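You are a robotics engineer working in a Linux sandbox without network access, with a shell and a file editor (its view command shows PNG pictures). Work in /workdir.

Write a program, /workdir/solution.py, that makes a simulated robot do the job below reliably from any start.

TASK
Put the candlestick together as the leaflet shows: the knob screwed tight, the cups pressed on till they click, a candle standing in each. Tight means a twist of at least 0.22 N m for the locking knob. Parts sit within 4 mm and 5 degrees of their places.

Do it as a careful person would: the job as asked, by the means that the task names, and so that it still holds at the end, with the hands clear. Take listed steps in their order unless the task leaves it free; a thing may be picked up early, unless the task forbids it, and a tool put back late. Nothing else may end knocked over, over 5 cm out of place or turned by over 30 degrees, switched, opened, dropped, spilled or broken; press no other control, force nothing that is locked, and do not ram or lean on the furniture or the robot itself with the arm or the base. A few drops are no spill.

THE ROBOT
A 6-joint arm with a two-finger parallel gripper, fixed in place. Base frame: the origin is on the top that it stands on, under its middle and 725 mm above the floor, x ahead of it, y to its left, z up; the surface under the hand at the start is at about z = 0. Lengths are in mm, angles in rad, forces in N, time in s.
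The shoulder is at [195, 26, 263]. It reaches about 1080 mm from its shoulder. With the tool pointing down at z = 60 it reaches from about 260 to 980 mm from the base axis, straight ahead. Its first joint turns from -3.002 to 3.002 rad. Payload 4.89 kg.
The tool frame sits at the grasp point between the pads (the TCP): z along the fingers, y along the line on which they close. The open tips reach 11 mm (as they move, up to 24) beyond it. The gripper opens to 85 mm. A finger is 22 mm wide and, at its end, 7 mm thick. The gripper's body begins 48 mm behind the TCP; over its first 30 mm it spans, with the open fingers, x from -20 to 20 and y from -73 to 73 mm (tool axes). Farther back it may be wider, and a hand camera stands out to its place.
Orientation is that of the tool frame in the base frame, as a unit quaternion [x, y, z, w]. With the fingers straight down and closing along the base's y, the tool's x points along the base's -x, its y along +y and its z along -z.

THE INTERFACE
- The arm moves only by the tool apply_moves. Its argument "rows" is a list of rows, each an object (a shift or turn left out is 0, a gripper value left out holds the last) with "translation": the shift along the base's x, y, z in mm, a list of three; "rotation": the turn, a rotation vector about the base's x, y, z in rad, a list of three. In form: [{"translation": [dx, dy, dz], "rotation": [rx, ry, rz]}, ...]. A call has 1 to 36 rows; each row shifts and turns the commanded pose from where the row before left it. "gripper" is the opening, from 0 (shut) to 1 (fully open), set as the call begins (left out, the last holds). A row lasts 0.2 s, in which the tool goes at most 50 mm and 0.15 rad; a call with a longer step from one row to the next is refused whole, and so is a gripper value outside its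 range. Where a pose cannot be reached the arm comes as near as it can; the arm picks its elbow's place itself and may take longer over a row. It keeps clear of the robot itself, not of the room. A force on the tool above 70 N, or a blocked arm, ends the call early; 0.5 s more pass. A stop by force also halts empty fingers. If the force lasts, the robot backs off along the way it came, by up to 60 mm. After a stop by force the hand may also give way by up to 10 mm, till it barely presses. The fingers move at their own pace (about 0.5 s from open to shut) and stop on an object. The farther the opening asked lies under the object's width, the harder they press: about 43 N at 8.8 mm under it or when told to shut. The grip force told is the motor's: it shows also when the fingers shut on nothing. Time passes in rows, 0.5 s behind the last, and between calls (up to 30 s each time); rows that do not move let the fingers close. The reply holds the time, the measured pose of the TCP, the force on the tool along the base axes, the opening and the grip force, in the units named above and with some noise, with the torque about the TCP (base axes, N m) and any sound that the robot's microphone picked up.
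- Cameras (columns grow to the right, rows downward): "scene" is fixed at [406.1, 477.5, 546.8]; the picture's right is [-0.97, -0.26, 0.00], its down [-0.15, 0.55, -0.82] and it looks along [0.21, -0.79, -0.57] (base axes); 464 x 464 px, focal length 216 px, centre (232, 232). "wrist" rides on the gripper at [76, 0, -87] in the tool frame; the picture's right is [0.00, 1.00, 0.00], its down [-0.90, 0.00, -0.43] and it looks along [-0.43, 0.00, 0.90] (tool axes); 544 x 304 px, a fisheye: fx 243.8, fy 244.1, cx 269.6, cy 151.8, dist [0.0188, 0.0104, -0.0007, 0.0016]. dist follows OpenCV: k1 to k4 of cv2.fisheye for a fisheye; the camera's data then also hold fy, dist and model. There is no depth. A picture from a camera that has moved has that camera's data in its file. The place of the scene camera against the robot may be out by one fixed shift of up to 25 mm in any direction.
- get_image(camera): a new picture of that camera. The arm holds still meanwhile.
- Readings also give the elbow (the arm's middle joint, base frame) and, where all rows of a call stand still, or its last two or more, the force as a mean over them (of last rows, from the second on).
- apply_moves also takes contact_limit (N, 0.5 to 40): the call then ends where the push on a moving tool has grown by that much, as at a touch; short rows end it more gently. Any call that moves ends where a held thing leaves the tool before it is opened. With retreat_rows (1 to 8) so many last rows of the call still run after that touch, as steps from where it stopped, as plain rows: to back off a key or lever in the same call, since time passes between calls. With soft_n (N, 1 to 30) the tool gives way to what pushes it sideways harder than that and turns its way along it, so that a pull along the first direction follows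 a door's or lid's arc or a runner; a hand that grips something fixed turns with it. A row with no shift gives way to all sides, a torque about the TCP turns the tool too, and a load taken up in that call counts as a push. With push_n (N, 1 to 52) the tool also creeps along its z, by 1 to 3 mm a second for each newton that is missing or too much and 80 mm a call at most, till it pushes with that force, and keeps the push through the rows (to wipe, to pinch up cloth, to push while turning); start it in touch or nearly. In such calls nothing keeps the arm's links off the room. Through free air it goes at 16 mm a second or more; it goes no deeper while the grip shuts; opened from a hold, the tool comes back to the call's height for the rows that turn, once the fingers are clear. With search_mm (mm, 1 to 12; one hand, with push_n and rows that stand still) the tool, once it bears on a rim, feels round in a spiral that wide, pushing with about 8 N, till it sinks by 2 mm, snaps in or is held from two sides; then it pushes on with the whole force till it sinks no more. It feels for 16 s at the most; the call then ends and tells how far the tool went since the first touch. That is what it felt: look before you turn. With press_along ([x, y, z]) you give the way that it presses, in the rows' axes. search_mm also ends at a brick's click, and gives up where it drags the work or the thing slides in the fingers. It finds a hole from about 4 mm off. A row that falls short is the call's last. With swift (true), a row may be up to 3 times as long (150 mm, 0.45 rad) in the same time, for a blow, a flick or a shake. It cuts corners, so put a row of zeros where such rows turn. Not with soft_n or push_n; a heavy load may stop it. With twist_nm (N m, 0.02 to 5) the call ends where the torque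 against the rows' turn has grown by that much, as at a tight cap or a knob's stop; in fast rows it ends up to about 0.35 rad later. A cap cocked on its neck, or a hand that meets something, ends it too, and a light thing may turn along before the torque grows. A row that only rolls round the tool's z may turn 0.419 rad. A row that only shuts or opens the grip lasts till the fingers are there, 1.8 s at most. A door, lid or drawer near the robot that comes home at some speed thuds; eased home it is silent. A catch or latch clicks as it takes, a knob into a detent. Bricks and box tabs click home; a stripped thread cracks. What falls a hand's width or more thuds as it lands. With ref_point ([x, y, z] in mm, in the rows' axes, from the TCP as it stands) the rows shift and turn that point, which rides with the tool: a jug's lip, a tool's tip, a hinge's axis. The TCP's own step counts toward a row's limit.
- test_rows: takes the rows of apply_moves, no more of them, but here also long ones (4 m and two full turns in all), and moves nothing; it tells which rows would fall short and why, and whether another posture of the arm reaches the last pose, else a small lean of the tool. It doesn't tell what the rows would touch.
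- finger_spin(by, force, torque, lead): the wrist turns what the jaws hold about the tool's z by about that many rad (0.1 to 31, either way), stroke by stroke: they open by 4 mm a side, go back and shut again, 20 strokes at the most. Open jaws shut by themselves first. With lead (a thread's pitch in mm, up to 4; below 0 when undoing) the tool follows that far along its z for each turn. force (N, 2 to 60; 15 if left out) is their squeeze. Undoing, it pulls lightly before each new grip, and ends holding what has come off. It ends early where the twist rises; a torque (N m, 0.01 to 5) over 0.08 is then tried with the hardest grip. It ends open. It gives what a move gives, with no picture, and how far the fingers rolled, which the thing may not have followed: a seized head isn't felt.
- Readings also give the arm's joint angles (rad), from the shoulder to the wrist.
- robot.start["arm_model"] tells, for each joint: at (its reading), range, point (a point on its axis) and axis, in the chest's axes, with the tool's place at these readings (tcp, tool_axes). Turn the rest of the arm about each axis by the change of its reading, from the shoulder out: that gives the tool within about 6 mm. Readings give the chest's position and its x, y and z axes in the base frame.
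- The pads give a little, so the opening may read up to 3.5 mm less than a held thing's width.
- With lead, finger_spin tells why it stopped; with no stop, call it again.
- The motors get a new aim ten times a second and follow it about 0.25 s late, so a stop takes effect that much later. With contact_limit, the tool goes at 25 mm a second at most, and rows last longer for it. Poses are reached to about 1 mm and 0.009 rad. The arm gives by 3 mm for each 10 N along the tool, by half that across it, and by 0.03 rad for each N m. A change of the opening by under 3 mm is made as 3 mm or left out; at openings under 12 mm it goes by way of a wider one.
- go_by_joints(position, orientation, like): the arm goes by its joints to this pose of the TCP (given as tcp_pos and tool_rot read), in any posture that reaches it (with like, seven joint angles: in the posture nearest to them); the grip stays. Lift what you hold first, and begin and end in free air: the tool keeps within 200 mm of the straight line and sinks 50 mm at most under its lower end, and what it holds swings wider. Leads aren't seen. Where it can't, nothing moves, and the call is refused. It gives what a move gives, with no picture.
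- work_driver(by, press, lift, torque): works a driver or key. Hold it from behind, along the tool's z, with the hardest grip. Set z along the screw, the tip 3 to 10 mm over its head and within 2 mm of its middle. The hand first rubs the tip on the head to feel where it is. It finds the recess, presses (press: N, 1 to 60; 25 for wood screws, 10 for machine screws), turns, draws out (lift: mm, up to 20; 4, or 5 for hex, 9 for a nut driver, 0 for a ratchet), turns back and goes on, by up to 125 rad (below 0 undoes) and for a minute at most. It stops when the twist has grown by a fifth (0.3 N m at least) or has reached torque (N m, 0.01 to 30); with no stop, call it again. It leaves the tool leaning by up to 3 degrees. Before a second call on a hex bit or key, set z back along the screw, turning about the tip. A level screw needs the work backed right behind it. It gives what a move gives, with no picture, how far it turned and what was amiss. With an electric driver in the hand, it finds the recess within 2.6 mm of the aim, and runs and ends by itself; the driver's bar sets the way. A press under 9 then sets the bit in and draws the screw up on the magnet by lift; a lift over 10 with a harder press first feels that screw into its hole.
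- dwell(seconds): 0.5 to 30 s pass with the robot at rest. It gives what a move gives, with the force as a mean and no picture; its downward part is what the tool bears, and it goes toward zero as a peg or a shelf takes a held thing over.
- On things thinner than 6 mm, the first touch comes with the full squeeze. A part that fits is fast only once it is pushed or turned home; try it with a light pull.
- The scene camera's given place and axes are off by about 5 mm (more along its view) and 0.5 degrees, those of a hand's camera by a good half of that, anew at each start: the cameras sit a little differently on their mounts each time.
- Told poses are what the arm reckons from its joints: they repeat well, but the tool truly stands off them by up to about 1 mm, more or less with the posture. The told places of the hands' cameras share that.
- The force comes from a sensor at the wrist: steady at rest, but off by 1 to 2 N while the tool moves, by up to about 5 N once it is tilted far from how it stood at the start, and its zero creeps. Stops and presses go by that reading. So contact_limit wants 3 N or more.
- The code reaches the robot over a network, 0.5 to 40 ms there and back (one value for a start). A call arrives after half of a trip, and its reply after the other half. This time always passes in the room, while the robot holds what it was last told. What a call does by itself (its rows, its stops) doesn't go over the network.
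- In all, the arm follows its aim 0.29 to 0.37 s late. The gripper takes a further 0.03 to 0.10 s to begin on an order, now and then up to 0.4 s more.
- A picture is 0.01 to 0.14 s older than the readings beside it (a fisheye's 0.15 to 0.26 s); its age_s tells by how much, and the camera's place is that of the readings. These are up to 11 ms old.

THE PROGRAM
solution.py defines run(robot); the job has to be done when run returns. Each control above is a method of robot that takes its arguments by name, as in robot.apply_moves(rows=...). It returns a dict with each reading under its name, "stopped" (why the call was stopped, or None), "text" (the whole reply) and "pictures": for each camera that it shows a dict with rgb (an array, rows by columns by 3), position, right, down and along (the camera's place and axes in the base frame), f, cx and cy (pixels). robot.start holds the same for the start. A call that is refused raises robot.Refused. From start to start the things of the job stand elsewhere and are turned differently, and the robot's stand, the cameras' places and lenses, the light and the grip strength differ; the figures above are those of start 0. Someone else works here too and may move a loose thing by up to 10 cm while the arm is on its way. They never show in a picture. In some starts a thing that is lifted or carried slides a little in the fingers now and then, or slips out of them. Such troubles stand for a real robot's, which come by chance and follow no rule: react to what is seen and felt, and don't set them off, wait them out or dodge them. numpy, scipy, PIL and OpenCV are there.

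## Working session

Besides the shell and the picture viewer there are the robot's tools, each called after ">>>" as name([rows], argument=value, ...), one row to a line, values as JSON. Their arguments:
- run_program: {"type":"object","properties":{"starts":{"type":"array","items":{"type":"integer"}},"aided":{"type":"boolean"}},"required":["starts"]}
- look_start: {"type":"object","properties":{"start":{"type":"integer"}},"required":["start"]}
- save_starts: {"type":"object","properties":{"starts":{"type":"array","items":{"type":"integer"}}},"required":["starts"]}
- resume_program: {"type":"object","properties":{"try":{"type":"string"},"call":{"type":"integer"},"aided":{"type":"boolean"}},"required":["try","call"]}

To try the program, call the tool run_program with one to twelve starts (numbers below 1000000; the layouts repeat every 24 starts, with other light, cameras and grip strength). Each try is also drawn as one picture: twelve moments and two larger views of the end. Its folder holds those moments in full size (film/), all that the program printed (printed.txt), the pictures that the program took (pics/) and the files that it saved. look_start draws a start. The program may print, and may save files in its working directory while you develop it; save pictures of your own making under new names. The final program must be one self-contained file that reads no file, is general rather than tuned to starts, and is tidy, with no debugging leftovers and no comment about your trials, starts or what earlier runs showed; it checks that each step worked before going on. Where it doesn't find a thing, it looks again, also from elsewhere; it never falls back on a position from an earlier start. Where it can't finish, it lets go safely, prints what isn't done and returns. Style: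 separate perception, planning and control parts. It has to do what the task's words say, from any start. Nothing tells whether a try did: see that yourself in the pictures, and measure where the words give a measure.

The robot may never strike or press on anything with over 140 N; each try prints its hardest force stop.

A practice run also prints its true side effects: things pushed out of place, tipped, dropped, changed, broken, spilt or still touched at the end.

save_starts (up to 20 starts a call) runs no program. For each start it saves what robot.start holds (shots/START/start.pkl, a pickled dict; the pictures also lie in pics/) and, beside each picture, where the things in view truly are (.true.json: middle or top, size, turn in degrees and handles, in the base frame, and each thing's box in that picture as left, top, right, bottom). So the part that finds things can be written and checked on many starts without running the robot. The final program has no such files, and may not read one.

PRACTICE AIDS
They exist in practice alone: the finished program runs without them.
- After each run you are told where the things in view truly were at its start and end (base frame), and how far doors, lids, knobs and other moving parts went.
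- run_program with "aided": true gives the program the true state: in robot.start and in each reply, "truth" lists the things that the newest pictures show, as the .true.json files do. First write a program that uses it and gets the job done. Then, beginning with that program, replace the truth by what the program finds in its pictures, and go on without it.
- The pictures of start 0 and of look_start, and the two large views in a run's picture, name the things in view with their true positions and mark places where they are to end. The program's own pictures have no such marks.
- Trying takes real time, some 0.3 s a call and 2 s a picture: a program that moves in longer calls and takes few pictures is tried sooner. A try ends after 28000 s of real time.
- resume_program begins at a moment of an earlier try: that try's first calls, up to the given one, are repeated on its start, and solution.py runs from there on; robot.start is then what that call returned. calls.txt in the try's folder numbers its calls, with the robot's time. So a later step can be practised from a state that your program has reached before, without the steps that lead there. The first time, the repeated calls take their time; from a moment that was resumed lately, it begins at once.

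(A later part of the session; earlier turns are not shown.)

>>> run_program(starts=[400,407,408,409,410,411,412,413])

```text
start 400: the program ran to its end; ended at 550 s after 285 calls; force stops 0; side effects: none; picture: runs/039_start400/film.png
truly, at the start (base frame, mm): candlestick foot middle [312.0, -255.0, 57.0], turned -90.0 degrees; candlestick arm middle [413.0, 6.0, 40.0], turned 3.0 degrees; taper candle middle [407.0, -472.0, 54.0], turned -106.0 degrees; candlestick arm middle [415.0, -36.0, 40.0], turned 3.0 degrees; taper candle middle [394.0, -520.0, 54.0], turned -106.0 degrees; candlestick arm middle [417.0, -78.0, 40.0], turned 3.0 degrees; taper candle middle [380.0, -568.0, 54.0], turned -106.0 degrees; candlestick arm middle [419.0, -120.0, 40.0], turned 3.0 degrees; taper candle middle [367.0, -616.0, 54.0], turned -106.0 degrees; candle cup middle [226.0, -722.0, 18.0], turned 171.0 degrees; candle cup middle [214.0, -419.0, 18.0], turned -96.0 degrees; candle cup middle [446.0, -400.0, 18.0], turned 3.0 degrees; candle cup middle [149.0, -557.0, 18.0], turned -159.0 degrees; locking knob middle [154.0, -250.0, 20.0], turned -155.0 degrees; leaflet middle [616.0, -288.0, 133.0], turned -93.0 degrees; arm holder middle [416.0, -57.0, 11.0], turned -87.0 degrees
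truly, at the end (base frame, mm): candlestick foot middle [312.0, -255.0, 57.0], turned -90.0 degrees; candlestick arm middle [313.0, -190.0, 85.0], turned 89.0 degrees; taper candle middle [421.0, -256.0, 166.0], turned -91.0 degrees; candlestick arm middle [248.0, -255.0, 85.0], turned -179.0 degrees; taper candle middle [312.0, -364.0, 166.0], turned -105.0 degrees; candlestick arm middle [312.0, -320.0, 86.0], turned -90.0 degrees; taper candle middle [203.0, -256.0, 165.0], turned -120.0 degrees; candlestick arm middle [377.0, -256.0, 86.0], turned 0.0 degrees; taper candle middle [314.0, -146.0, 165.0], turned -166.0 degrees; candle cup middle [314.0, -146.0, 120.0], turned -39.0 degrees; candle cup middle [421.0, -256.0, 120.0], turned -81.0 degrees; candle cup middle [312.0, -364.0, 120.0], turned -56.0 degrees; candle cup middle [203.0, -256.0, 120.0], turned 128.0 degrees; locking knob middle [312.0, -255.0, 122.0], turned -97.0 degrees; leaflet middle [616.0, -288.0, 133.0], turned -93.0 degrees; arm holder middle [416.0, -57.0, 11.0], turned -87.0 degrees
The candlestick is put together.

start 407: the program ran to its end; ended at 525 s after 291 calls; force stops 0; side effects: none; picture: runs/039_start407/film.png
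truly, at the start (base frame, mm): candlestick foot middle [265.0, -399.0, 57.0], turned 178.0 degrees; candlestick arm middle [432.0, -125.0, 40.0], turned -29.0 degrees; taper candle middle [391.0, -607.0, 54.0], turned -92.0 degrees; candlestick arm middle [411.0, -161.0, 40.0], turned -29.0 degrees; taper candle middle [389.0, -657.0, 54.0], turned -92.0 degrees; candlestick arm middle [390.0, -198.0, 40.0], turned -29.0 degrees; taper candle middle [387.0, -707.0, 54.0], turned -92.0 degrees; candlestick arm middle [370.0, -235.0, 40.0], turned -29.0 degrees; taper candle middle [386.0, -757.0, 54.0], turned -92.0 degrees; candle cup middle [197.0, -558.0, 18.0], turned 85.0 degrees; candle cup middle [198.0, -636.0, 18.0], turned 106.0 degrees; candle cup middle [177.0, -728.0, 18.0], turned -32.0 degrees; candle cup middle [435.0, -852.0, 18.0], turned -76.0 degrees; locking knob middle [299.0, -521.0, 20.0], turned -14.0 degrees; leaflet middle [569.0, -518.0, 133.0], turned -83.0 degrees; candle holder middle [388.0, -682.0, 14.0], turned -92.0 degrees
truly, at the end (base frame, mm): candlestick foot middle [265.0, -399.0, 57.0], turned 178.0 degrees; candlestick arm middle [267.0, -335.0, 86.0], turned 89.0 degrees; taper candle middle [155.0, -395.0, 165.0], turned -109.0 degrees; candlestick arm middle [200.0, -397.0, 85.0], turned 178.0 degrees; taper candle middle [374.0, -403.0, 165.0], turned -79.0 degrees; candlestick arm middle [329.0, -402.0, 86.0], turned -2.0 degrees; taper candle middle [260.0, -509.0, 165.0], turned -94.0 degrees; candlestick arm middle [262.0, -464.0, 86.0], turned -92.0 degrees; taper candle middle [268.0, -291.0, 166.0], turned -93.0 degrees; candle cup middle [268.0, -290.0, 120.0], turned 98.0 degrees; candle cup middle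 [374.0, -403.0, 120.0], turned 150.0 degrees; candle cup middle [261.0, -508.0, 120.0], turned -93.0 degrees; candle cup middle [156.0, -395.0, 120.0], turned -167.0 degrees; locking knob middle [265.0, -399.0, 122.0], turned -43.0 degrees; leaflet middle [569.0, -518.0, 133.0], turned -83.0 degrees; arm holder middle [400.0, -180.0, 11.0], turned -119.0 degrees
The candlestick is put together.

start 408: the program ran to its end; ended at 742 s after 423 calls; force stops 0; side effects: none; picture: runs/039_start408/film.png
truly, at the start (base frame, mm): candlestick foot middle [384.0, -146.0, 57.0], turned 83.0 degrees; candlestick arm middle [282.0, 136.0, 40.0], turned 55.0 degrees; taper candle middle [624.0, -105.0, 54.0], turned -22.0 degrees; candlestick arm middle [316.0, 112.0, 40.0], turned 55.0 degrees; taper candle middle [670.0, -124.0, 54.0], turned -22.0 degrees; candlestick arm middle [351.0, 88.0, 40.0], turned 55.0 degrees; taper candle middle [717.0, -143.0, 54.0], turned -22.0 degrees; candlestick arm middle [385.0, 63.0, 40.0], turned 55.0 degrees; taper candle middle [763.0, -162.0, 54.0], turned -22.0 degrees; candle cup middle [618.0, -3.0, 18.0], turned 161.0 degrees; candle cup middle [562.0, -307.0, 18.0], turned -136.0 degrees; candle cup middle [786.0, -326.0, 18.0], turned -59.0 degrees; candle cup middle [614.0, -366.0, 18.0], turned 138.0 degrees; locking knob middle [473.0, -273.0, 20.0], turned 139.0 degrees
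truly, at the end (base frame, mm): candlestick foot middle [336.0, -117.0, 57.0], turned 83.0 degrees; candlestick arm middle [272.0, -109.0, 86.0], turned 173.0 degrees; taper candle middle [445.0, -131.0, 165.0], turned -28.0 degrees; candlestick arm middle [328.0, -182.0, 85.0], turned -96.0 degrees; taper candle middle [323.0, -226.0, 165.0], turned -59.0 degrees; candlestick arm middle [345.0, -53.0, 85.0], turned 82.0 degrees; taper candle middle [352.0, -9.0, 165.0], turned -14.0 degrees; candlestick arm middle [400.0, -125.0, 85.0], turned -7.0 degrees; taper candle middle [228.0, -104.0, 166.0], turned -67.0 degrees; candle cup middle [324.0, -226.0, 120.0], turned 48.0 degrees; candle cup middle [445.0, -130.0, 120.0], turned -172.0 degrees; candle cup middle [227.0, -104.0, 120.0], turned -155.0 degrees; candle cup middle [351.0, -9.0, 120.0], turned 177.0 degrees; locking knob middle [336.0, -117.0, 122.0], turned -72.0 degrees; arm holder middle [334.0, 99.0, 11.0], turned -35.0 degrees
The candlestick is put together.

start 409: the program ran to its end; ended at 665 s after 352 calls; force stops 0; side effects: none; picture: runs/039_start409/film.png
truly, at the start (base frame, mm): candlestick foot middle [267.0, -587.0, 57.0], turned -55.0 degrees; candlestick arm middle [240.0, -853.0, 40.0], turned 176.0 degrees; taper candle middle [176.0, -379.0, 54.0], turned 116.0 degrees; candlestick arm middle [243.0, -811.0, 40.0], turned 176.0 degrees; taper candle middle [153.0, -334.0, 54.0], turned 116.0 degrees; candlestick arm middle [246.0, -769.0, 40.0], turned 176.0 degrees; taper candle middle [131.0, -290.0, 54.0], turned 116.0 degrees; candlestick arm middle [249.0, -727.0, 40.0], turned 176.0 degrees; taper candle middle [109.0, -245.0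, 54.0], turned 116.0 degrees; candle cup middle [321.0, -244.0, 18.0], turned -94.0 degrees; candle cup middle [167.0, -142.0, 18.0], turned -66.0 degrees; candle cup middle [378.0, -231.0, 18.0], turned 168.0 degrees; candle cup middle [390.0, -301.0, 18.0], turned -81.0 degrees; locking knob middle [108.0, -953.0, 20.0], turned 153.0 degrees; cup holder middle [274.0, -332.0, 12.0], turned 99.0 degrees; candle holder middle [142.0, -312.0, 14.0], turned 116.0 degrees
truly, at the end (base frame, mm): candlestick foot middle [267.0, -587.0, 57.0], turned -55.0 degrees; candlestick arm middle [320.0, -550.0, 86.0], turned 35.0 degrees; taper candle middle [356.0, -524.0, 165.0], turned 136.0 degrees; candlestick arm middle [304.0, -640.0, 85.0], turned -54.0 degrees; taper candle middle [179.0, -651.0, 166.0], turned 122.0 degrees; candlestick arm middle [229.0, -534.0, 86.0], turned 126.0 degrees; taper candle middle [331.0, -677.0, 165.0], turned 137.0 degrees; candlestick arm middle [215.0, -625.0, 86.0], turned -144.0 degrees; taper candle middle [203.0, -498.0, 166.0], turned 137.0 degrees; candle cup middle [179.0, -651.0, 120.0], turned 17.0 degrees; candle cup middle [203.0, -498.0, 120.0], turned 148.0 degrees; candle cup middle [356.0, -524.0, 120.0], turned -170.0 degrees; candle cup middle [331.0, -676.0, 120.0], turned -136.0 degrees; locking knob middle [267.0, -587.0, 122.0], turned -128.0 degrees; leaflet middle [-66.0, -514.0, 133.0], turned 90.0 degrees; arm holder middle [245.0, -790.0, 11.0], turned 86.0 degrees
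The candlestick is put together.

start 410: the program ran to its end; ended at 555 s after 303 calls; force stops 0; side effects: none; picture: runs/039_start410/film.png
truly, at the start (base frame, mm): candlestick foot middle [530.0, -298.0, 57.0], turned 106.0 degrees; candlestick arm middle [841.0, -224.0, 40.0], turned -120.0 degrees; taper candle middle [385.0, -338.0, 54.0], turned 171.0 degrees; candlestick arm middle [804.0, -204.0, 40.0], turned -120.0 degrees; taper candle middle [336.0, -330.0, 54.0], turned 171.0 degrees; candlestick arm middle [768.0, -183.0, 40.0], turned -120.0 degrees; taper candle middle [287.0, -322.0, 54.0], turned 171.0 degrees; candlestick arm middle [731.0, -162.0, 40.0], turned -120.0 degrees; taper candle middle [237.0, -314.0, 54.0], turned 171.0 degrees; candle cup middle [168.0, -428.0, 18.0], turned 85.0 degrees; candle cup middle [578.0, -131.0, 18.0], turned 145.0 degrees; candle cup middle [453.0, -160.0, 18.0], turned 139.0 degrees; candle cup middle [298.0, -422.0, 18.0], turned 23.0 degrees; locking knob middle [695.0, -428.0, 20.0], turned 2.0 degrees; candle holder middle [311.0, -326.0, 14.0], turned 171.0 degrees; leaflet middle [565.0, -575.0, 133.0], turned -180.0 degrees
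truly, at the end (base frame, mm): candlestick foot middle [530.0, -299.0, 57.0], turned 106.0 degrees; candlestick arm middle [513.0, -236.0, 85.0], turned 105.0 degrees; taper candle middle [562.0, -403.0, 166.0], turned -172.0 degrees; candlestick arm middle [592.0, -281.0, 85.0], turned 15.0 degrees; taper candle middle [636.0, -270.0, 165.0], turned -159.0 degrees; candlestick arm middle [549.0, -361.0, 86.0], turned -73.0 degrees; taper candle middle [426.0, -331.0, 166.0], turned -173.0 degrees; candlestick arm middle [468.0, -318.0, 86.0], turned -163.0 degrees; taper candle middle [502.0, -193.0, 165.0], turned -143.0 degrees; candle cup middle [426.0, -331.0, 120.0], turned 41.0 degrees; candle cup middle [502.0, -193.0, 120.0], turned 100.0 degrees; candle cup middle [635.0, -270.0, 120.0], turned 110.0 degrees; candle cup middle [562.0, -403.0, 120.0], turned -5.0 degrees; locking knob middle [530.0, -299.0, 122.0], turned -47.0 degrees; leaflet middle [565.0, -575.0, 133.0], turned -180.0 degrees; candle holder middle [311.0, -326.0, 14.0], turned 171.0 degrees
The candlestick is put together.

start 411: the program ran to its end; ended at 547 s after 289 calls; force stops 0; side effects: none; picture: runs/039_start411/film.png
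truly, at the start (base frame, mm): candlestick foot middle [361.0, -387.0, 57.0], turned 145.0 degrees; candlestick arm middle [343.0, -82.0, 40.0], turned 2.0 degrees; taper candle middle [349.0, -573.0, 54.0], turned -71.0 degrees; candlestick arm middle [344.0, -124.0, 40.0], turned 2.0 degrees; taper candle middle [365.0, -620.0, 54.0], turned -71.0 degrees; candlestick arm middle [345.0, -166.0, 40.0], turned 2.0 degrees; taper candle middle [381.0, -667.0, 54.0], turned -71.0 degrees; candlestick arm middle [346.0, -208.0, 40.0], turned 2.0 degrees; taper candle middle [397.0, -714.0, 54.0], turned -71.0 degrees; candle cup middle [171.0, -676.0, 18.0], turned -10.0 degrees; candle cup middle [241.0, -690.0, 32.0], turned 129.0 degrees; candle cup middle [181.0, -519.0, 18.0], turned 54.0 degrees; candle cup middle [180.0, -772.0, 18.0], turned -136.0 degrees; locking knob middle [202.0, -351.0, 20.0], turned 40.0 degrees; leaflet middle [600.0, -496.0, 133.0], turned -88.0 degrees; candle holder middle [373.0, -643.0, 14.0], turned -71.0 degrees
truly, at the end (base frame, mm): candlestick foot middle [361.0, -387.0, 57.0], turned 145.0 degrees; candlestick arm middle [308.0, -351.0, 85.0], turned 146.0 degrees; taper candle middle [297.0, -477.0, 165.0], turned -79.0 degrees; candlestick arm middle [323.0, -440.0, 85.0], turned -125.0 degrees; taper candle middle [449.0, -451.0, 166.0], turned -61.0 degrees; candlestick arm middle [399.0, -335.0, 86.0], turned 54.0 degrees; taper candle middle [271.0, -326.0, 165.0], turned -77.0 degrees; candlestick arm middle [413.0, -425.0, 86.0], turned -35.0 degrees; taper candle middle [424.0, -299.0, 166.0], turned -45.0 degrees; candle cup middle [297.0, -477.0, 120.0], turned -29.0 degrees; candle cup middle [271.0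, -326.0, 120.0], turned 139.0 degrees; candle cup middle [450.0, -451.0, 120.0], turned 35.0 degrees; candle cup middle [425.0, -299.0, 120.0], turned 51.0 degrees; locking knob middle [361.0, -387.0, 122.0], turned -163.0 degrees; leaflet middle [600.0, -496.0, 133.0], turned -88.0 degrees; arm holder middle [344.0, -145.0, 11.0], turned -88.0 degrees
The candlestick is put together.

start 412: the program ran to its end; ended at 606 s after 327 calls; force stops 0; side effects: none; picture: runs/039_start412/film.png
truly, at the start (base frame, mm): candlestick foot middle [290.0, -300.0, 57.0], turned -165.0 degrees; candlestick arm middle [374.0, -16.0, 40.0], turned -18.0 degrees; taper candle middle [353.0, -458.0, 54.0], turned -90.0 degrees; candlestick arm middle [361.0, -55.0, 40.0], turned -18.0 degrees; taper candle middle [353.0, -508.0, 54.0], turned -90.0 degrees; candlestick arm middle [348.0, -95.0, 40.0], turned -18.0 degrees; taper candle middle [353.0, -558.0, 54.0], turned -90.0 degrees; candlestick arm middle [335.0, -135.0, 40.0], turned -18.0 degrees; taper candle middle [353.0, -608.0, 54.0], turned -90.0 degrees; candle cup middle [305.0, -480.0, 20.0], turned -90.0 degrees; candle cup middle [426.0, -664.0, 18.0], turned 67.0 degrees; candle cup middle [87.0, -360.0, 18.0], turned -96.0 degrees; candle cup middle [197.0, -726.0, 18.0], turned 78.0 degrees; locking knob middle [129.0, -449.0, 20.0], turned 153.0 degrees; cup holder middle [237.0, -592.0, 12.0], turned -88.0 degrees
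truly, at the end (base frame, mm): candlestick foot middle [290.0, -301.0, 57.0], turned -165.0 degrees; candlestick arm middle [274.0, -238.0, 86.0], turned 105.0 degrees; taper candle middle [396.0, -273.0, 165.0], turned -74.0 degrees; candlestick arm middle [228.0, -318.0, 86.0], turned -164.0 degrees; taper candle middle [319.0, -406.0, 165.0], turned -89.0 degrees; candlestick arm middle [353.0, -284.0, 86.0], turned 15.0 degrees; taper candle middle [185.0, -330.0, 166.0], turned -104.0 degrees; candlestick arm middle [307.0, -363.0, 86.0], turned -74.0 degrees; taper candle middle [263.0, -195.0, 165.0], turned -44.0 degrees; candle cup middle [396.0, -273.0, 120.0], turned 35.0 degrees; candle cup middle [185.0, -330.0, 120.0], turned -24.0 degrees; candle cup middle [319.0, -406.0, 120.0], turned -81.0 degrees; candle cup middle [263.0, -195.0, 120.0], turned -12.0 degrees; locking knob middle [290.0, -301.0, 122.0], turned -174.0 degrees; leaflet middle [567.0, -375.0, 133.0], turned -90.0 degrees; arm holder middle [354.0, -75.0, 11.0], turned -108.0 degrees
The candlestick is put together.

start 413: the program ran to its end; ended at 591 s after 324 calls; force stops 0; side effects: none; picture: runs/039_start413/film.png
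truly, at the start (base frame, mm): candlestick foot middle [292.0, -449.0, 57.0], turned 4.0 degrees; candlestick arm middle [300.0, -131.0, 40.0], turned -6.0 degrees; taper candle middle [379.0, -581.0, 54.0], turned -92.0 degrees; candlestick arm middle [295.0, -173.0, 40.0], turned -6.0 degrees; taper candle middle [377.0, -631.0, 54.0], turned -92.0 degrees; candlestick arm middle [291.0, -214.0, 40.0], turned -6.0 degrees; taper candle middle [376.0, -681.0, 54.0], turned -92.0 degrees; candlestick arm middle [287.0, -256.0, 40.0], turned -6.0 degrees; taper candle middle [375.0, -731.0, 54.0], turned -92.0 degrees; candle cup middle [272.0, -765.0, 18.0], turned 21.0 degrees; candle cup middle [98.0, -570.0, 18.0], turned 159.0 degrees; candle cup middle [118.0, -468.0, 18.0], turned 109.0 degrees; candle cup middle [188.0, -821.0, 17.0], turned 64.0 degrees; locking knob middle [330.0, -5.0, 20.0], turned 84.0 degrees; leaflet middle [495.0, -327.0, 133.0], turned -90.0 degrees; arm holder middle [293.0, -194.0, 11.0], turned -96.0 degrees
truly, at the end (base frame, mm): candlestick foot middle [292.0, -449.0, 57.0], turned 4.0 degrees; candlestick arm middle [288.0, -385.0, 86.0], turned 94.0 degrees; taper candle middle [401.0, -443.0, 165.0], turned -88.0 degrees; candlestick arm middle [227.0, -454.0, 86.0], turned -176.0 degrees; taper candle middle [285.0, -341.0, 166.0], turned -88.0 degrees; candlestick arm middle [296.0, -514.0, 85.0], turned -86.0 degrees; taper candle middle [183.0, -458.0, 166.0], turned -102.0 degrees; candlestick arm middle [356.0, -446.0, 85.0], turned 3.0 degrees; taper candle middle [299.0, -559.0, 165.0], turned -88.0 degrees; candle cup middle [299.0, -558.0, 120.0], turned 55.0 degrees; candle cup middle [285.0, -340.0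, 120.0], turned 165.0 degrees; candle cup middle [401.0, -443.0, 120.0], turned 128.0 degrees; candle cup middle [183.0, -458.0, 120.0], turned 53.0 degrees; locking knob middle [292.0, -449.0, 122.0], turned 75.0 degrees; leaflet middle [495.0, -327.0, 133.0], turned -90.0 degrees; candle holder middle [377.0, -656.0, 14.0], turned -92.0 degrees
The candlestick is put together.
```

```bash
cd /workdir; ls; wc -l src/*.py; cat dev/mk.sh; cat dev/harness.py
```

```text
bak
dev
pics
runs
shots
solution.py
src
start0
view
   105 src/a_geometry.py
   277 src/b_shapes.py
   207 src/c_world.py
   264 src/d_camera.py
   109 src/e_chart.py
   195 src/f_recognise.py
    70 src/g_kin.py
   354 src/h_plan.py
   170 src/i_hand.py
   247 src/j_scout.py
   398 src/k_job.py
  2396 total
#!/bin/bash
cd /workdir; cat src/[a-z]_*.py dev/harness.py "$@" > solution.py
import pickle as _pk
np.set_printoptions(precision=2,suppress=True,linewidth=200)
class Spy:
    """dev only: logs calls and saves pictures"""
    def __init__(s,robot,verbose=True):
        s.r=robot; s.start=robot.start; s.Refused=robot.Refused; s.n=0; s.last=robot.start; s.truth=robot.start.get('truth'); s.verbose=verbose
        s.log=open('log.txt','w')
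        _pk.dump(dict(robot.start),open('start.pkl','wb'))
    def __getattr__(s,name):
        def f(**kw):
            s.n+=1
            r=getattr(s.r,name)(**kw)
            if r.get('truth') is not None: s.truth=r['truth']
            if name=='get_image':
                _pk.dump(dict(r['pictures'][kw['camera']],width=s.last['grip_width'],tcp=s.last['tcp_pos'],rot=s.last['tool_rot'],truth=r.get('truth')),open(f'v{s.n:03d}.pkl','wb'))
                s.log.write(f'[{s.n}] picture {kw["camera"]}\n')
            elif name=='test_rows': s.log.write(f'[{s.n}] test {r["text"]}\n')
            else:
                s.last=r
                skip=('time','tcp_pos','tool_rot','force:','torque','grip_','joint','elbow','chest')
                extra=' | '.join(l for l in r['text'].split('\n') if not l.startswith(skip))
                o={k:v for k,v in kw.items() if k!='rows'}
                s.log.write(f"[{s.n}] t={r['time']} {name} {len(kw.get('rows',[]))} {o} p={r['tcp_pos']} R={r['tool_rot']} q={r['joint angles'][:2]} F={r['force']} M={r['torque']} w={r['grip_width']} g={r['grip_force']} stopped={r['stopped']} {extra}\n")
            s.log.flush()
            return r
        return f
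    def say(s,*a):
        s.log.write('   # '+' '.join(str(x) for x in a)+'\n'); s.log.flush()
    def things(s,name): return [t for t in s.truth if name in t['name']]
_SPY=[]
def spy(robot):
    _SPY.append(Spy(robot)); return _SPY[-1]
def _fmt(x):
    if isinstance(x,(float,np.floating)): return f'{x:.2f}'
    if isinstance(x,np.ndarray): return '['+' '.join(f'{v:.1f}' for v in x.ravel())+']'
    if isinstance(x,(tuple,list)): return '('+' '.join(_fmt(v) for v in x)+')'
    return str(x)
def note(*a):
    if _SPY: _SPY[-1].say(*[_fmt(x) for x in a])
```

```bash
cd /workdir; cat src/a_*.py src/b_*.py src/c_*.py
```

```text
"""Assemble the candlestick: four arms into the foot, the knob, four cups, four candles.

Lengths are in mm and angles in rad.  A pose is a 4 x 4 matrix in the base frame.
"""
import re
from collections import deque
from dataclasses import dataclass
from functools import lru_cache
from itertools import product

import cv2
import numpy as np
from scipy.ndimage import gaussian_filter, maximum_filter
from scipy.spatial.transform import Rotation

# ======================================================================================
# Geometry
# ======================================================================================

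EX, EY, UP = np.eye(3)
deg = np.radians


def frame(rotation=None, position=(0, 0, 0)):
    pose = np.eye(4)
    if rotation is not None:
        pose[:3, :3] = rotation
    pose[:3, 3] = position
    return pose


def turn(vector):
    return Rotation.from_rotvec(vector).as_matrix()


def turn_vector(rotation):
    return Rotation.from_matrix(rotation).as_rotvec()


def upright(x, y, z=0.0, yaw=0.0):
    return frame(turn(yaw * UP), (x, y, z))


def shifted(pose, shift):
    return frame(pose[:3, :3], pose[:3, 3] + shift)


def turned(pose, vector, about=None):
    """The pose turned by a rotation vector about a point (its own origin by default)."""
    about = pose[:3, 3] if about is None else about
    rotation = turn(vector)
    return frame(rotation @ pose[:3, :3], about + rotation @ (pose[:3, 3] - about))


def inverse(pose):
    return frame(pose[:3, :3].T, -pose[:3, :3].T @ pose[:3, 3])


def carry(pose, points):
    return np.asarray(points, float) @ pose[:3, :3].T + pose[:3, 3]


def unit(vectors):
    return vectors / (np.linalg.norm(vectors, axis=-1, keepdims=True) + 1e-12)


def norm(vector):
    return float(np.linalg.norm(vector))


def wrap(angle):
    return (angle + np.pi) % (2 * np.pi) - np.pi


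def bearing(vector):
    return float(np.arctan2(vector[1], vector[0]))


def level(yaw):
    return np.array([np.cos(yaw), np.sin(yaw), 0.0])


def angle_between(a, b):
    return float(np.arccos(np.clip(unit(a) @ unit(b), -1, 1)))


def alike(first, second, distance):
    """Whether two poses are within a distance of each other and turned much the same."""
    return norm(first[:3, 3] - second[:3, 3]) < distance and norm(first[:3, :3] - second[:3, :3]) < 0.3


def tilt_of(pose):
    return angle_between(pose[:3, 2], UP)


def straightened(pose, about=None):
    """The pose turned the shortest way so that its z points up."""
    return turned(pose, unit(np.cross(pose[:3, 2], UP)) * tilt_of(pose), about)


def pointing_down(heading, lean=0.0):
    """Tool rotation with the camera facing the heading; a lean swings the tips that way too."""
    return turn(heading * UP) @ turn(-lean * EY) @ np.diag([-1.0, 1.0, -1.0])


# ======================================================================================
# Shapes of the kit, of what stands round it, and of the hand
# ======================================================================================
# A shape tells how far points are from it.  The kit's shapes also give sample points on the
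# edges that an eye may see, as rows of (point, tangent, outward direction of an outline).
# A "solid" is a pair of a shape and its pose.

FOOT_TOP, STUD_TOP = 101.0, 115.0
ARM_TOP, PEG_RADIUS = 102.0, 109.7      # an arm's frame is that of the foot it hangs in
CUP_FLOOR = 15.2
PAD_HALF = 11.0


def edge_rows(points, tangents, outward):
    points = np.atleast_2d(points)
    return np.hstack([points, np.broadcast_to(tangents, points.shape),
                      np.broadcast_to(outward, points.shape)])


def line_edge(start, end, outward=(0, 0, 0), spacing=3.0, margin=1.8):
    start, end = np.array(start, float), np.array(end, float)
    length = norm(end - start)
    count = max(1, round((length - 2 * margin) / spacing) + 1)
    along = np.linspace(margin, length - margin, count) if count > 1 else np.array([length / 2])
    tangent = (end - start) / length
    return edge_rows(start + along[:, None] * tangent, tangent, outward)


def turned_rows(rows, pose):
    """Edge samples given in a frame, expressed in the frame that holds this pose."""
    return np.c_[carry(pose, rows[:, :3]), (rows[:, 3:].reshape(-1, 3) @ pose[:3, :3].T).reshape(-1, 6)]


def box_distance(*offsets):
    """Signed distance from a box, from how far a point is beyond each pair of its faces."""
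    return np.sqrt(sum(np.maximum(offset, 0) ** 2 for offset in offsets)) + np.minimum(np.max(offsets, axis=0), 0)


class Outline:
    """A closed plane outline, counter-clockwise, with a table of signed distances."""

    def __init__(self, corners):
        self.corners = np.array(corners, float)
        sides = unit(np.roll(self.corners, -1, axis=0) - self.corners)
        self.normals = np.c_[sides[:, 1], -sides[:, 0]]
        self.sharp = (self.normals * np.roll(self.normals, 1, axis=0)).sum(1) < np.cos(deg(38))
        self.cell = max(0.25, np.ptp(self.corners, axis=0).max() / 600)
        self.low, self.high = self.corners.min(0) - 40, self.corners.max(0) + 40
        inner = np.zeros(np.ceil((self.high - self.low) / self.cell).astype(int)[::-1] + 2, np.uint8)
        cv2.fillPoly(inner, [np.round((self.corners - self.low) / self.cell).astype(np.int32)], 1)
        outside, inside = (cv2.distanceTransform(a, cv2.DIST_L2, 5) for a in (1 - inner, inner))
        self.table = (outside - inside + inner) * self.cell

    def distance(self, u, v):
        a, b = np.clip(u, self.low[0], self.high[0]), np.clip(v, self.low[1], self.high[1])
        rows, columns = ((c - low) / self.cell + 0.5 for c, low in ((b, self.low[1]), (a, self.low[0])))
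        return self.table[rows.astype(int), columns.astype(int)] + np.hypot(u - a, v - b)


class Shape:
    """A shape that is spanned by its corners and has its colour above the height bare.

    It looks the same again after a turn about z by period (0: after any turn).
    """

    def __init__(self, corners, colour=None, period=2 * np.pi, bare=-np.inf):
        self.corners, self.colour, self.period, self.bare = np.array(corners, float), colour, period, bare
        self.middle = (self.corners.min(0) + self.corners.max(0)) / 2
        self.reach = float(np.linalg.norm(self.corners - self.middle, axis=1).max()) + 1

    def holds(self, points):
        return self.distance(points) < -0.3

    def underside(self, pose):
        return float(carry(pose, self.corners)[:, 2].min())

    @lru_cache(maxsize=None)
    def filling(self, spacing):
        """Points on a grid that fill the shape."""
        axes = [np.linspace(low, high, int((high - low) / spacing) + 2)
                for low, high in zip(self.corners.min(0), self.corners.max(0))]
        points = np.stack(np.meshgrid(*[(a[1:] + a[:-1]) / 2 for a in axes]), axis=-1).reshape(-1, 3)
        return points[self.distance(points) < spacing / 4]


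class Slab(Shape):
    """An outline in the x-z plane, with a thickness along y."""

    def __init__(self, corners, thickness, colour=None, period=2 * np.pi):
        self.outline, self.half = Outline(corners), thickness / 2
        super().__init__([(x, y, z) for x, z in corners for y in (-self.half, self.half)], colour, period)

    def distance(self, points):
        return box_distance(self.outline.distance(points[..., 0], points[..., 2]), np.abs(points[..., 1]) - self.half)

    @lru_cache(maxsize=None)
    def _creases(self):
        """Edge samples with the normals of the two faces that meet there, and if sharply."""
        corners, normals = (np.insert(a, 1, 0, axis=1) for a in (self.outline.corners, self.outline.normals))
        side, creases = self.half * EY, []
        for k, (corner, following) in enumerate(zip(corners, np.roll(corners, -1, axis=0))):
            creases += [(line_edge(corner + s * side, following + s * side, spacing=3.5), normals[k], s * EY, True)
                        for s in (1, -1)]
            creases.append((line_edge(corner - side, corner + side, spacing=1.0, margin=2.0),
                            normals[k - 1], normals[k], self.outline.sharp[k]))
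        counts = [len(crease[0]) for crease in creases]
        rows, *faces = zip(*creases)
        return np.vstack(rows), *(np.repeat(values, counts, axis=0) for values in faces)

    def edges(self, eye):
        rows, first, second, sharp = self._creases()
        facing = np.array([(normals * unit(eye - rows[:, :3])).sum(1) for normals in (first, second)])
        rim = (facing.max(0) > 0.1) & (facing.min(0) <= 0)
        return np.c_[rows[:, :6], (first + second) * rim[:, None]][rim | sharp & (facing.min(0) > 0)]


class Lathe(Shape):
    """A body of revolution about z, from its (radius, z) profile; faint corners show only as outlines."""

    def __init__(self, profile, colour=None, faint=(), spacing=3.0, bare=-np.inf):
        self.profile, self.faint, self.spacing = np.array(profile, float), faint, spacing
        self.outline = Outline(profile + [(-r, z) for r, z in profile[-2:0:-1]])
        corners = [r * level(k * np.pi / 6) + z * UP for r, z in profile[1:-1] for k in range(12)]
        super().__init__(corners, colour, 0.0, bare)

    def distance(self, points):
        return self.outline.distance(np.hypot(points[..., 0], points[..., 1]), points[..., 2])

    def edges(self, eye):
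        return np.vstack([part(k, eye) for k in range(1, len(self.profile) - 1) for part in (self._ring, self._flanks)])

    def _ring(self, k, eye):
        radius, z = self.profile[k]
        angles = np.linspace(0, 2 * np.pi, max(12, int(2 * np.pi * radius / self.spacing)), False)
        radial = np.c_[np.cos(angles), np.sin(angles), 0 * angles]
        points = radius * radial + z * UP
        normals = [n[0] * radial + n[1] * UP for n in self.outline.normals[k - 1:k + 1]]
        facing = np.array([(n * unit(eye - points)).sum(1) for n in normals])
        rim = (facing.max(0) > 0) & (facing.min(0) <= 0)
        crease = (facing.min(0) > 0) & self.outline.sharp[k] & (k not in self.faint)
        tangents = np.c_[-radial[:, 1], radial[:, 0], 0 * angles]
        return edge_rows(points, tangents, (normals[0] + normals[1]) * rim[:, None])[rim | crease]

    def _flanks(self, k, eye):
        (r0, z0), (r1, z1) = self.profile[k:k + 2]
        rows = [np.zeros((0, 9))]
        if z1 - z0 > 2.4:
            cosine = (r0 + (r1 - r0) / (z1 - z0) * (eye[2] - z0)) / (norm(eye[:2]) + 1e-9)
            for side in (1, -1) if abs(cosine) < 0.9 else ():
                radial = level(bearing(eye) + side * np.arccos(cosine))
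                rows.append(line_edge(r0 * radial + z0 * UP, r1 * radial + z1 * UP, radial))
        return np.vstack(rows)


class Union(Shape):
    """Several solids taken as one shape."""

    def __init__(self, solids, colour=None):
        self.solids = solids
        super().__init__(np.vstack([carry(pose, shape.corners) for shape, pose in solids]), colour)

    def distance(self, points):
        return np.min([shape.distance(carry(inverse(pose), points)) for shape, pose in self.solids], axis=0)

    def edges(self, eye):
        return np.vstack([turned_rows(shape.edges(carry(inverse(pose), eye)), pose) for shape, pose in self.solids])


class FootShape(Shape):
    """A round plate, a neck, and a square box with a slot in each wall round the stud."""

    OUTER, INNER, SLOT, SILL, FLOOR = 28.0, 20.0, 5.5, 80.0, 50.0
    plate = Lathe([(0, 0), (72, 0), (72, 10.4), (0, 10.4)], 'black', faint=(1, 2), spacing=7.0)
    core = Lathe([(0, 10), (23, 10), (14, 25), (14, 56), (4, 56), (4, STUD_TOP), (0, STUD_TOP)])

    def __init__(self):
        a, b, g = self.OUTER, self.INNER, self.SLOT
        corners = [(a, g), (a, a), (g, a), (g, b), (b, b), (b, g)]
        quarter = np.vstack([line_edge((*p, FOOT_TOP), (*q, FOOT_TOP), spacing=2.5)
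                             for p, q in zip(corners, corners[1:] + corners[:1])])
        self.top = np.vstack([turned_rows(quarter, upright(0, 0, 0, k * np.pi / 2)) for k in range(4)])
        super().__init__(np.vstack([self.plate.corners, self.core.corners]), 'black', np.pi / 2)

    def distance(self, points):
        x, y, z = np.abs(points[..., 0]), np.abs(points[..., 1]), points[..., 2]
        box = box_distance(x - self.OUTER, y - self.OUTER, np.maximum(self.FLOOR - z, z - FOOT_TOP))
        hollow = np.maximum(np.minimum(self.INNER - np.maximum(x, y), z - self.FLOOR - 6),
                            np.minimum(self.SLOT - np.minimum(x, y), z - self.SILL))
        return np.min([np.maximum(box, hollow), self.plate.distance(points), self.core.distance(points)], axis=0)

    def edges(self, eye):
        return np.vstack([self.top, self.plate.edges(eye)])


class HandShape(Shape):
    """What the fingers and their links hide from the hand's camera, a little oversize."""

    def __init__(self, width):
        self.half, self.tip = width / 2, tip_reach(width)
        super().__init__(list(product((-21, 21), (-self.half - 62, self.half + 62), (-75, self.tip + 2))))

    def holds(self, points):
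        x, y, back = np.abs(points[..., 0]), np.abs(points[..., 1]), self.tip - points[..., 2]
        pads = (x < 12.5) & (y > self.half - 1.2) & (y < self.half + 10 + 0.25 * back) & (back > -1.5) & (back < 45)
        gap = min(self.half - 1.2, 9)
        inner = np.interp(back, [36, 52, 71, 72], [self.half - 1.2, max(self.half - 8, gap), gap, -1])
        outer = np.interp(back, [36, 52, 100], [self.half + 30, self.half + 42, 75])
        return pads | (x < 21) & (y > inner) & (y < outer) & (back > 36) & (back < 100)

    def distance(self, points):
        return np.where(self.holds(points), -1.0, 10.0)


class Beyond(Shape):
    """All the space outside the hull of some places on the table, from a little way beyond it."""

    def __init__(self, places):
        self.outline = Outline(cv2.convexHull(np.array(places, np.float32))[:, 0])
        super().__init__([(-1e4, -1e4, 0), (1e4, 1e4, 0)])

    def distance(self, points):
        return 25 - self.outline.distance(points[..., 0], points[..., 1])


def tip_reach(width):
    """How far the finger tips lie beyond the TCP at this opening."""
    return 24.0 - 13.0 * (max(width, 0.0) / 85.0) ** 2.2


@lru_cache(maxsize=None)
def hand_shape(width):
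    return HandShape(width)


@lru_cache(maxsize=None)
def hand_balls(width):
    """Balls (x, y, z, radius) in the tool's frame that fill the hand; the far ones are oversize."""
    half, tip = width / 2, tip_reach(width)
    finger = [(x * PAD_HALF, half + y, tip, 0.0) for x in (-1, 1) for y in (0, 7)]
    for back in (4, 10, 17, 24, 31):
        radius = 3.3 + 0.1 * back
        finger += [(x * (PAD_HALF - radius), half + radius, tip - back, radius) for x in (-1, 0, 1)]
    finger += [(0, half + 14, tip - 52, 19), (0, 0.6 * half + 32, tip - 75, 23), (0, 50, -80, 26), (0, 18, -68, 24)]
    side = np.array(finger + [(-39, 8, -91, 19), (-39, 8, -107, 19)])
    body = [(0, 0, -112, 48), (0, 0, -155, 48), (0, 0, -200, 52), (76, 0, -90, 28), (60, 0, -118, 32)]
    return np.vstack([side, side * [1, -1, 1, 1], body])


def block(length, width, height, colour=None):
    return Slab([(-length / 2, 0), (length / 2, 0), (length / 2, height), (-length / 2, height)], width, colour, np.pi)


def post(radius, height, colour=None):
    return Lathe([(0, 0), (radius, 0), (radius, height), (0, height)], colour)


FOOT = FootShape()
ARM = Union([(Slab([(10.5, 58), (19.5, 58), (19.5, 80), (28.5, 80), (28.5, 58), (85, 58), (98, 61), (108, 68),
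                    (115, 78), (119, 90), (120, 96), (120, 102), (100, 102), (97.3, 91.5), (95, 85.5), (90.5, 81.3),
                    (84, 79.5), (58, 79.5), (52, 81), (47.5, 84.7), (44.3, 92), (41.5, 102), (10.5, 102)], 10.0),
              np.eye(4)),
             (Lathe([(0, 101), (4, 101), (4, 112.3), (3, 114), (0, 114)], faint=(1, 2, 3), spacing=1.6),
              upright(110, 0))], 'blue')
KNOB = Lathe([(0, 0), (23, 0), (23, 3.9), (11.6, 3.9), (11.6, 13), (16.2, 17.5), (16.2, 33), (10.8, 39.1), (0, 39.1)],
             'red', faint=(3, 5), bare=12.5)
CUP = Lathe([(0, 0), (7.5, 0), (7.5, 12), (19.8, 15.6), (19.8, 16.4), (13, 15.3), (13, 33), (13.4, 34.9),
             (11.5, 35.2), (11, 32), (11, CUP_FLOOR), (0, CUP_FLOOR)], 'yellow', faint=(2, 4, 5, 9, 10))
CANDLE = Lathe([(0, 0), (8.6, 0), (10.1, 3.3), (10.2, 81), (9.2, 85.5), (7, 92), (4.5, 94.5), (1.5, 96), (0, 96)], 'yellow')

ARM_RACK, CANDLE_RACK, CUP_RACK = block(120, 165, 22, 'rack'), block(200, 60, 28, 'wood'), block(220, 54, 14, 'wood')
MUG = post(55, 110, 'teal')
LEAFLET = Union([(Slab([(-98, 0), (-80, 0), (70, 265), (52, 265)], 420), np.eye(4)),       # the sheet faces -x
                 (Slab([(-98, 0), (100, 0), (100, 265), (52, 265)], 340), np.eye(4))])
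WALL = Slab([(170, 0), (400, 0), (400, 1200), (170, 1200)], 900)        # in the leaflet's frame
STAND = [(block(302, 433, 33), upright(0, 0, 68)), (post(80, 330), upright(60, 0)), (post(45, 900), upright(-95, -165))]


# ======================================================================================
# The kit, and what is believed about the table
# ======================================================================================

SPARE = 18.0          # how much wider than a part the fingers open


@dataclass(eq=False)
class Grip:
    pose: np.ndarray      # the tool in the part's frame
    width: float
    cost: float
    family: tuple         # shared by grips that differ only by a turn about a round part's axis


def grips(x, height, width, depths, pitches, spins=None, cost=0.0, centred=False, spin_step=15):
    """Grips round an upright line through x, with the pads above a height or centred on it.

    The tips pass the line by one of the depths, of which the first is the best.
    """
    found = []
    for (rank, depth), pitch in product(enumerate(depths), pitches):
        rise = 0.0 if centred else depth * np.cos(deg(pitch)) + PAD_HALF * abs(np.sin(deg(pitch)))
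        for spin in range(0, 360, spin_step) if spins is None else spins:
            rotation = pointing_down(deg(spin), deg(pitch))
            pose = frame(rotation, (x, 0, height + rise) + (depth - tip_reach(width)) * rotation[:, 2])
            found.append(Grip(pose, width, cost + 8 * rank ** 2 + 0.4 * abs(pitch) + 6 * bool(pitch),
                              (x, height, depth, pitch, spins and spin, width)))
    return found


def corner_grips(x, height, width, cost):
    """Grips across an upright of an arm that lies flat: a corner of each pad reaches down beside it."""
    found = []
    for spin, side, pitch in product((90, 270), (1, -1), (45, 50, 55, 60, 65)):
        rotation = pointing_down(deg(spin), side * deg(pitch))
        corner = rotation @ (-side * PAD_HALF, 0, tip_reach(width))
        pose = frame(rotation, (x, 3.6 * np.sign(rotation[1, 2]), height) - corner)
        found.append(Grip(pose, width, cost + 0.5 * abs(pitch - 55), (x, side * pitch, spin)))
    return found


def flat_grips(x, height, slant, width, cost):
    """Grips from above across a limb of an arm that lies flat; the jaws close at a slant to the arm's length."""
    found, across = [], turn(deg(slant) * EY) @ EX
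    for side, face, pitch, depth in product((1, -1), (1, -1), (0, 15, -15, 30, -30), (3.4, 0.0)):
        jaws, down = side * across, face * EY
        rotation = turn(deg(pitch) * across) @ np.c_[np.cross(jaws, down), jaws, down]
        back = tip_reach(width) + (PAD_HALF * abs(np.sin(deg(pitch))) - depth) / np.cos(deg(pitch))
        found.append(Grip(frame(rotation, (x, 0, height) - back * rotation[:, 2]), width,
                          cost + abs(pitch) + 10 * (3.4 - depth), (x, slant, side, face, pitch, depth)))
    return found


def clear_of(shape, choice):
    """Those grips in which the fingers pass the part when open, and meet it only with their pads when shut."""
    def gap(grip, opening):
        balls = hand_balls(round(opening))
        return (shape.distance(carry(grip.pose, balls[:, :3])) - balls[:, 3]).min()

    return [grip for grip in choice if gap(grip, grip.width + SPARE) > 1.8 and gap(grip, grip.width) > -3]


@dataclass(eq=False, repr=False)
class Kind:
    name: str
    shape: Shape
    grips: list
    rests: tuple          # the tilts in which it can lie on the table
    holder: Shape         # the rack that it comes in ...
    raised: float         # ... and the height of its underside there
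    carrier: 'Kind'       # what it is mounted on; None for the foot
    seats: list           # its places, each in the frame of its carrier
    entry: float          # how far above its seat it first meets the carrier
    slack: float          # how far above its seat it may stop when it has entered
    hover: float          # how far above its seat both can be seen well
    most_lean: float      # how far the hand may lean in mounting it
    tight_grips: list = ()      # more grips, for where there is little room


PITCHES = range(-80, 81, 10)
FINE = range(-75, 76, 5)
LOW = [side * pitch for side in (1, -1) for pitch in range(40, 76, 5)]          # for a part under an overhang
STEEP = [side * pitch for side in (1, -1) for pitch in range(60, 141, 10)]      # for a part that is on its side or head
ARMS = Kind('arm', ARM,
            [grip for x, spin in product((45, 55, 66), (0, 180))
             for grip in grips(x, 70.5, 10.0, (20,), range(-40, 41, 10), (spin,), 0.6 * (x - 45) + spin / 15)]
            + grips(28, 81.5, 35.0, (5, 2), range(-50, 51, 10), (90, 270))
            + corner_grips(27, 96, 33.0, 60) + corner_grips(109.5, 98, 21.0, 70)
            + clear_of(ARM, flat_grips(70, 68.75, 90, 21.5, 30) + flat_grips(99.3, 74.6, 38, 22.0, 90)
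                       + flat_grips(108.3, 92, 14, 21.0, 80) + flat_grips(27, 92, 0, 33.0, 80)),
            (deg(90), deg(-90)), ARM_RACK, 12.0, None, [upright(0, 0, 0, k * np.pi / 2) for k in range(4)],
            entry=44, slack=4.5, hover=66, most_lean=deg(32))
KNOBS = Kind('knob', KNOB, grips(0, 13.5, 32.3, (11, 6, 2), PITCHES) + grips(0, 2.0, 46.0, (9,), STEEP, cost=60, centred=True),
             (deg(103), deg(180)), None, 0.0, None, [upright(0, 0, ARM_TOP)],
             entry=14, slack=11, hover=45, most_lean=deg(6),
             tight_grips=grips(0, 13.5, 32.3, (6, 2), FINE, spin_step=6) + grips(0, 6.0, 32.3, (9, 5), LOW, spin_step=6))
CUPS = Kind('cup', CUP, grips(0, 17.4, 26.9, (10, 5, 2), PITCHES) + grips(0, 15.0, 39.0, (9,), STEEP, cost=60, centred=True),
            (deg(50), deg(107), deg(180)), CUP_RACK, 14.0, ARMS, [upright(PEG_RADIUS, 0, ARM_TOP + 0.5)] * 4,
            entry=15, slack=4.5, hover=52, most_lean=deg(23),
            tight_grips=grips(0, 17.4, 26.9, (5, 2), FINE, spin_step=6) + grips(0, 4.0, 39.0, (9, 5), LOW, spin_step=6))
CANDLES = Kind('candle', CANDLE,
               grips(0, 42.5, 19.8, (20, 8, 0), PITCHES) + grips(0, 35.0, 19.8, (15, 0), STEEP, cost=90, centred=True),
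               (deg(90),), CANDLE_RACK, 6.0, CUPS, [upright(0, 0, CUP_FLOOR)] * 4,
               entry=21, slack=5, hover=55, most_lean=deg(62),
               tight_grips=clear_of(CANDLE, [grip for height in (15, 45, 72) for grip in
                                             grips(0, height, 19.8, (5,), range(-160, 161, 10), centred=True, spin_step=9)]))
KINDS = ARMS, KNOBS, CUPS, CANDLES      # in the leaflet's order


def resting(shape, place, yaw=0.0, tilt=0.0, height=0.0, spin=0.0):
    """The pose of a shape that is rolled by tilt, has its middle over a place and its underside at a height."""
    rotation = turn(yaw * UP) @ turn(tilt * EX) @ turn(spin * UP)
    middle = rotation @ shape.middle
    return frame(rotation, (place[0] - middle[0], place[1] - middle[1], height - shape.underside(frame(rotation))))


@dataclass(eq=False)
class Part:
    kind: Kind
    pose: np.ndarray
    sure: bool = True     # False while only its rough place is known

    @property
    def solid(self):
        return self.kind.shape, self.pose

    @property
    def middle(self):
        return carry(self.pose, self.kind.shape.middle)

    @property
    def aloft(self):
        """Whether it is up on the candlestick, and not on the table or in its rack."""
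        return self.kind.shape.underside(self.pose) > 45


class World:
    """Where the fixtures, the foot, the loose parts and the mounted parts are believed to be."""

    def __init__(self):
        self.fixtures = {}      # shape: pose
        self.holders = {}       # shape: pose
        self.foot = None
        self.loose = []
        self.mounted = {}       # (kind, index): pose in the foot's frame
        self.chart = None       # the last view of the whole table
        self.table_seen = False
        self.beyond = Beyond(list(product((-135, 265), (-201, 201))))       # where a wall may stand

    def widen_table(self, places):
        """Take these places (x, y) as part of the table; at first, only the ground under the robot is."""
        self.beyond, self.table_seen = Beyond(np.vstack([self.beyond.outline.corners, places])), True

    def placed(self, kind, index):
        """The solid of a mounted part, or of the foot."""
        return (FOOT, self.foot) if kind is None else (kind.shape, self.foot @ self.mounted[kind, index])

    def seat(self, kind, index):
        return straightened(self.placed(kind.carrier, index)[1] @ kind.seats[index])

    def move_foot(self, pose):
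        """Put the foot at this pose, and all that is mounted right on its seat."""
        self.foot = pose
        for place in self.mounted:
            self.mounted[place] = inverse(pose) @ self.seat(*place)

    def free_seats(self, kind):
        return [index for index in range(len(kind.seats)) if (kind, index) not in self.mounted]

    def due(self):
        """The kind of part that is to be mounted next."""
        return next((kind for kind in KINDS if self.free_seats(kind)), None)

    def loose_parts(self, kind):
        return [part for part in self.loose if part.kind is kind]

    def forget(self, *parts):
        self.loose = [part for part in self.loose if part not in parts]

    def surroundings(self):
        return STAND + list(self.fixtures.items())

    def candlestick(self, left_out=()):
        """The solids of the foot and of what is mounted, but for a (kind, index) place."""
        places = [] if self.foot is None else [(None, 0), *self.mounted]
        return [self.placed(*place) for place in places if place != left_out]

    def top(self):
        """The height of the candlestick as it is by now."""
        return max((carry(pose, shape.corners)[:, 2].max() for shape, pose in self.candlestick()), default=STUD_TOP)

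    def solids(self, *left_out):
        """All that is known, but for some loose parts."""
        return (self.surroundings() + list(self.holders.items()) + self.candlestick()
                + [part.solid for part in self.loose if part not in left_out])

    def obstacles(self, *left_out):
        """All that the arm has to keep clear of, but for some loose parts."""
        return self.solids(*left_out) + [(self.beyond, np.eye(4))] * self.table_seen

    def neighbours(self, part, reach):
        """The other loose parts within reach of this one, nearest first."""
        near = [other for other in self.loose if other is not part and norm(other.middle - part.middle) < reach]
        return sorted(near, key=lambda other: norm(other.middle - part.middle))
```

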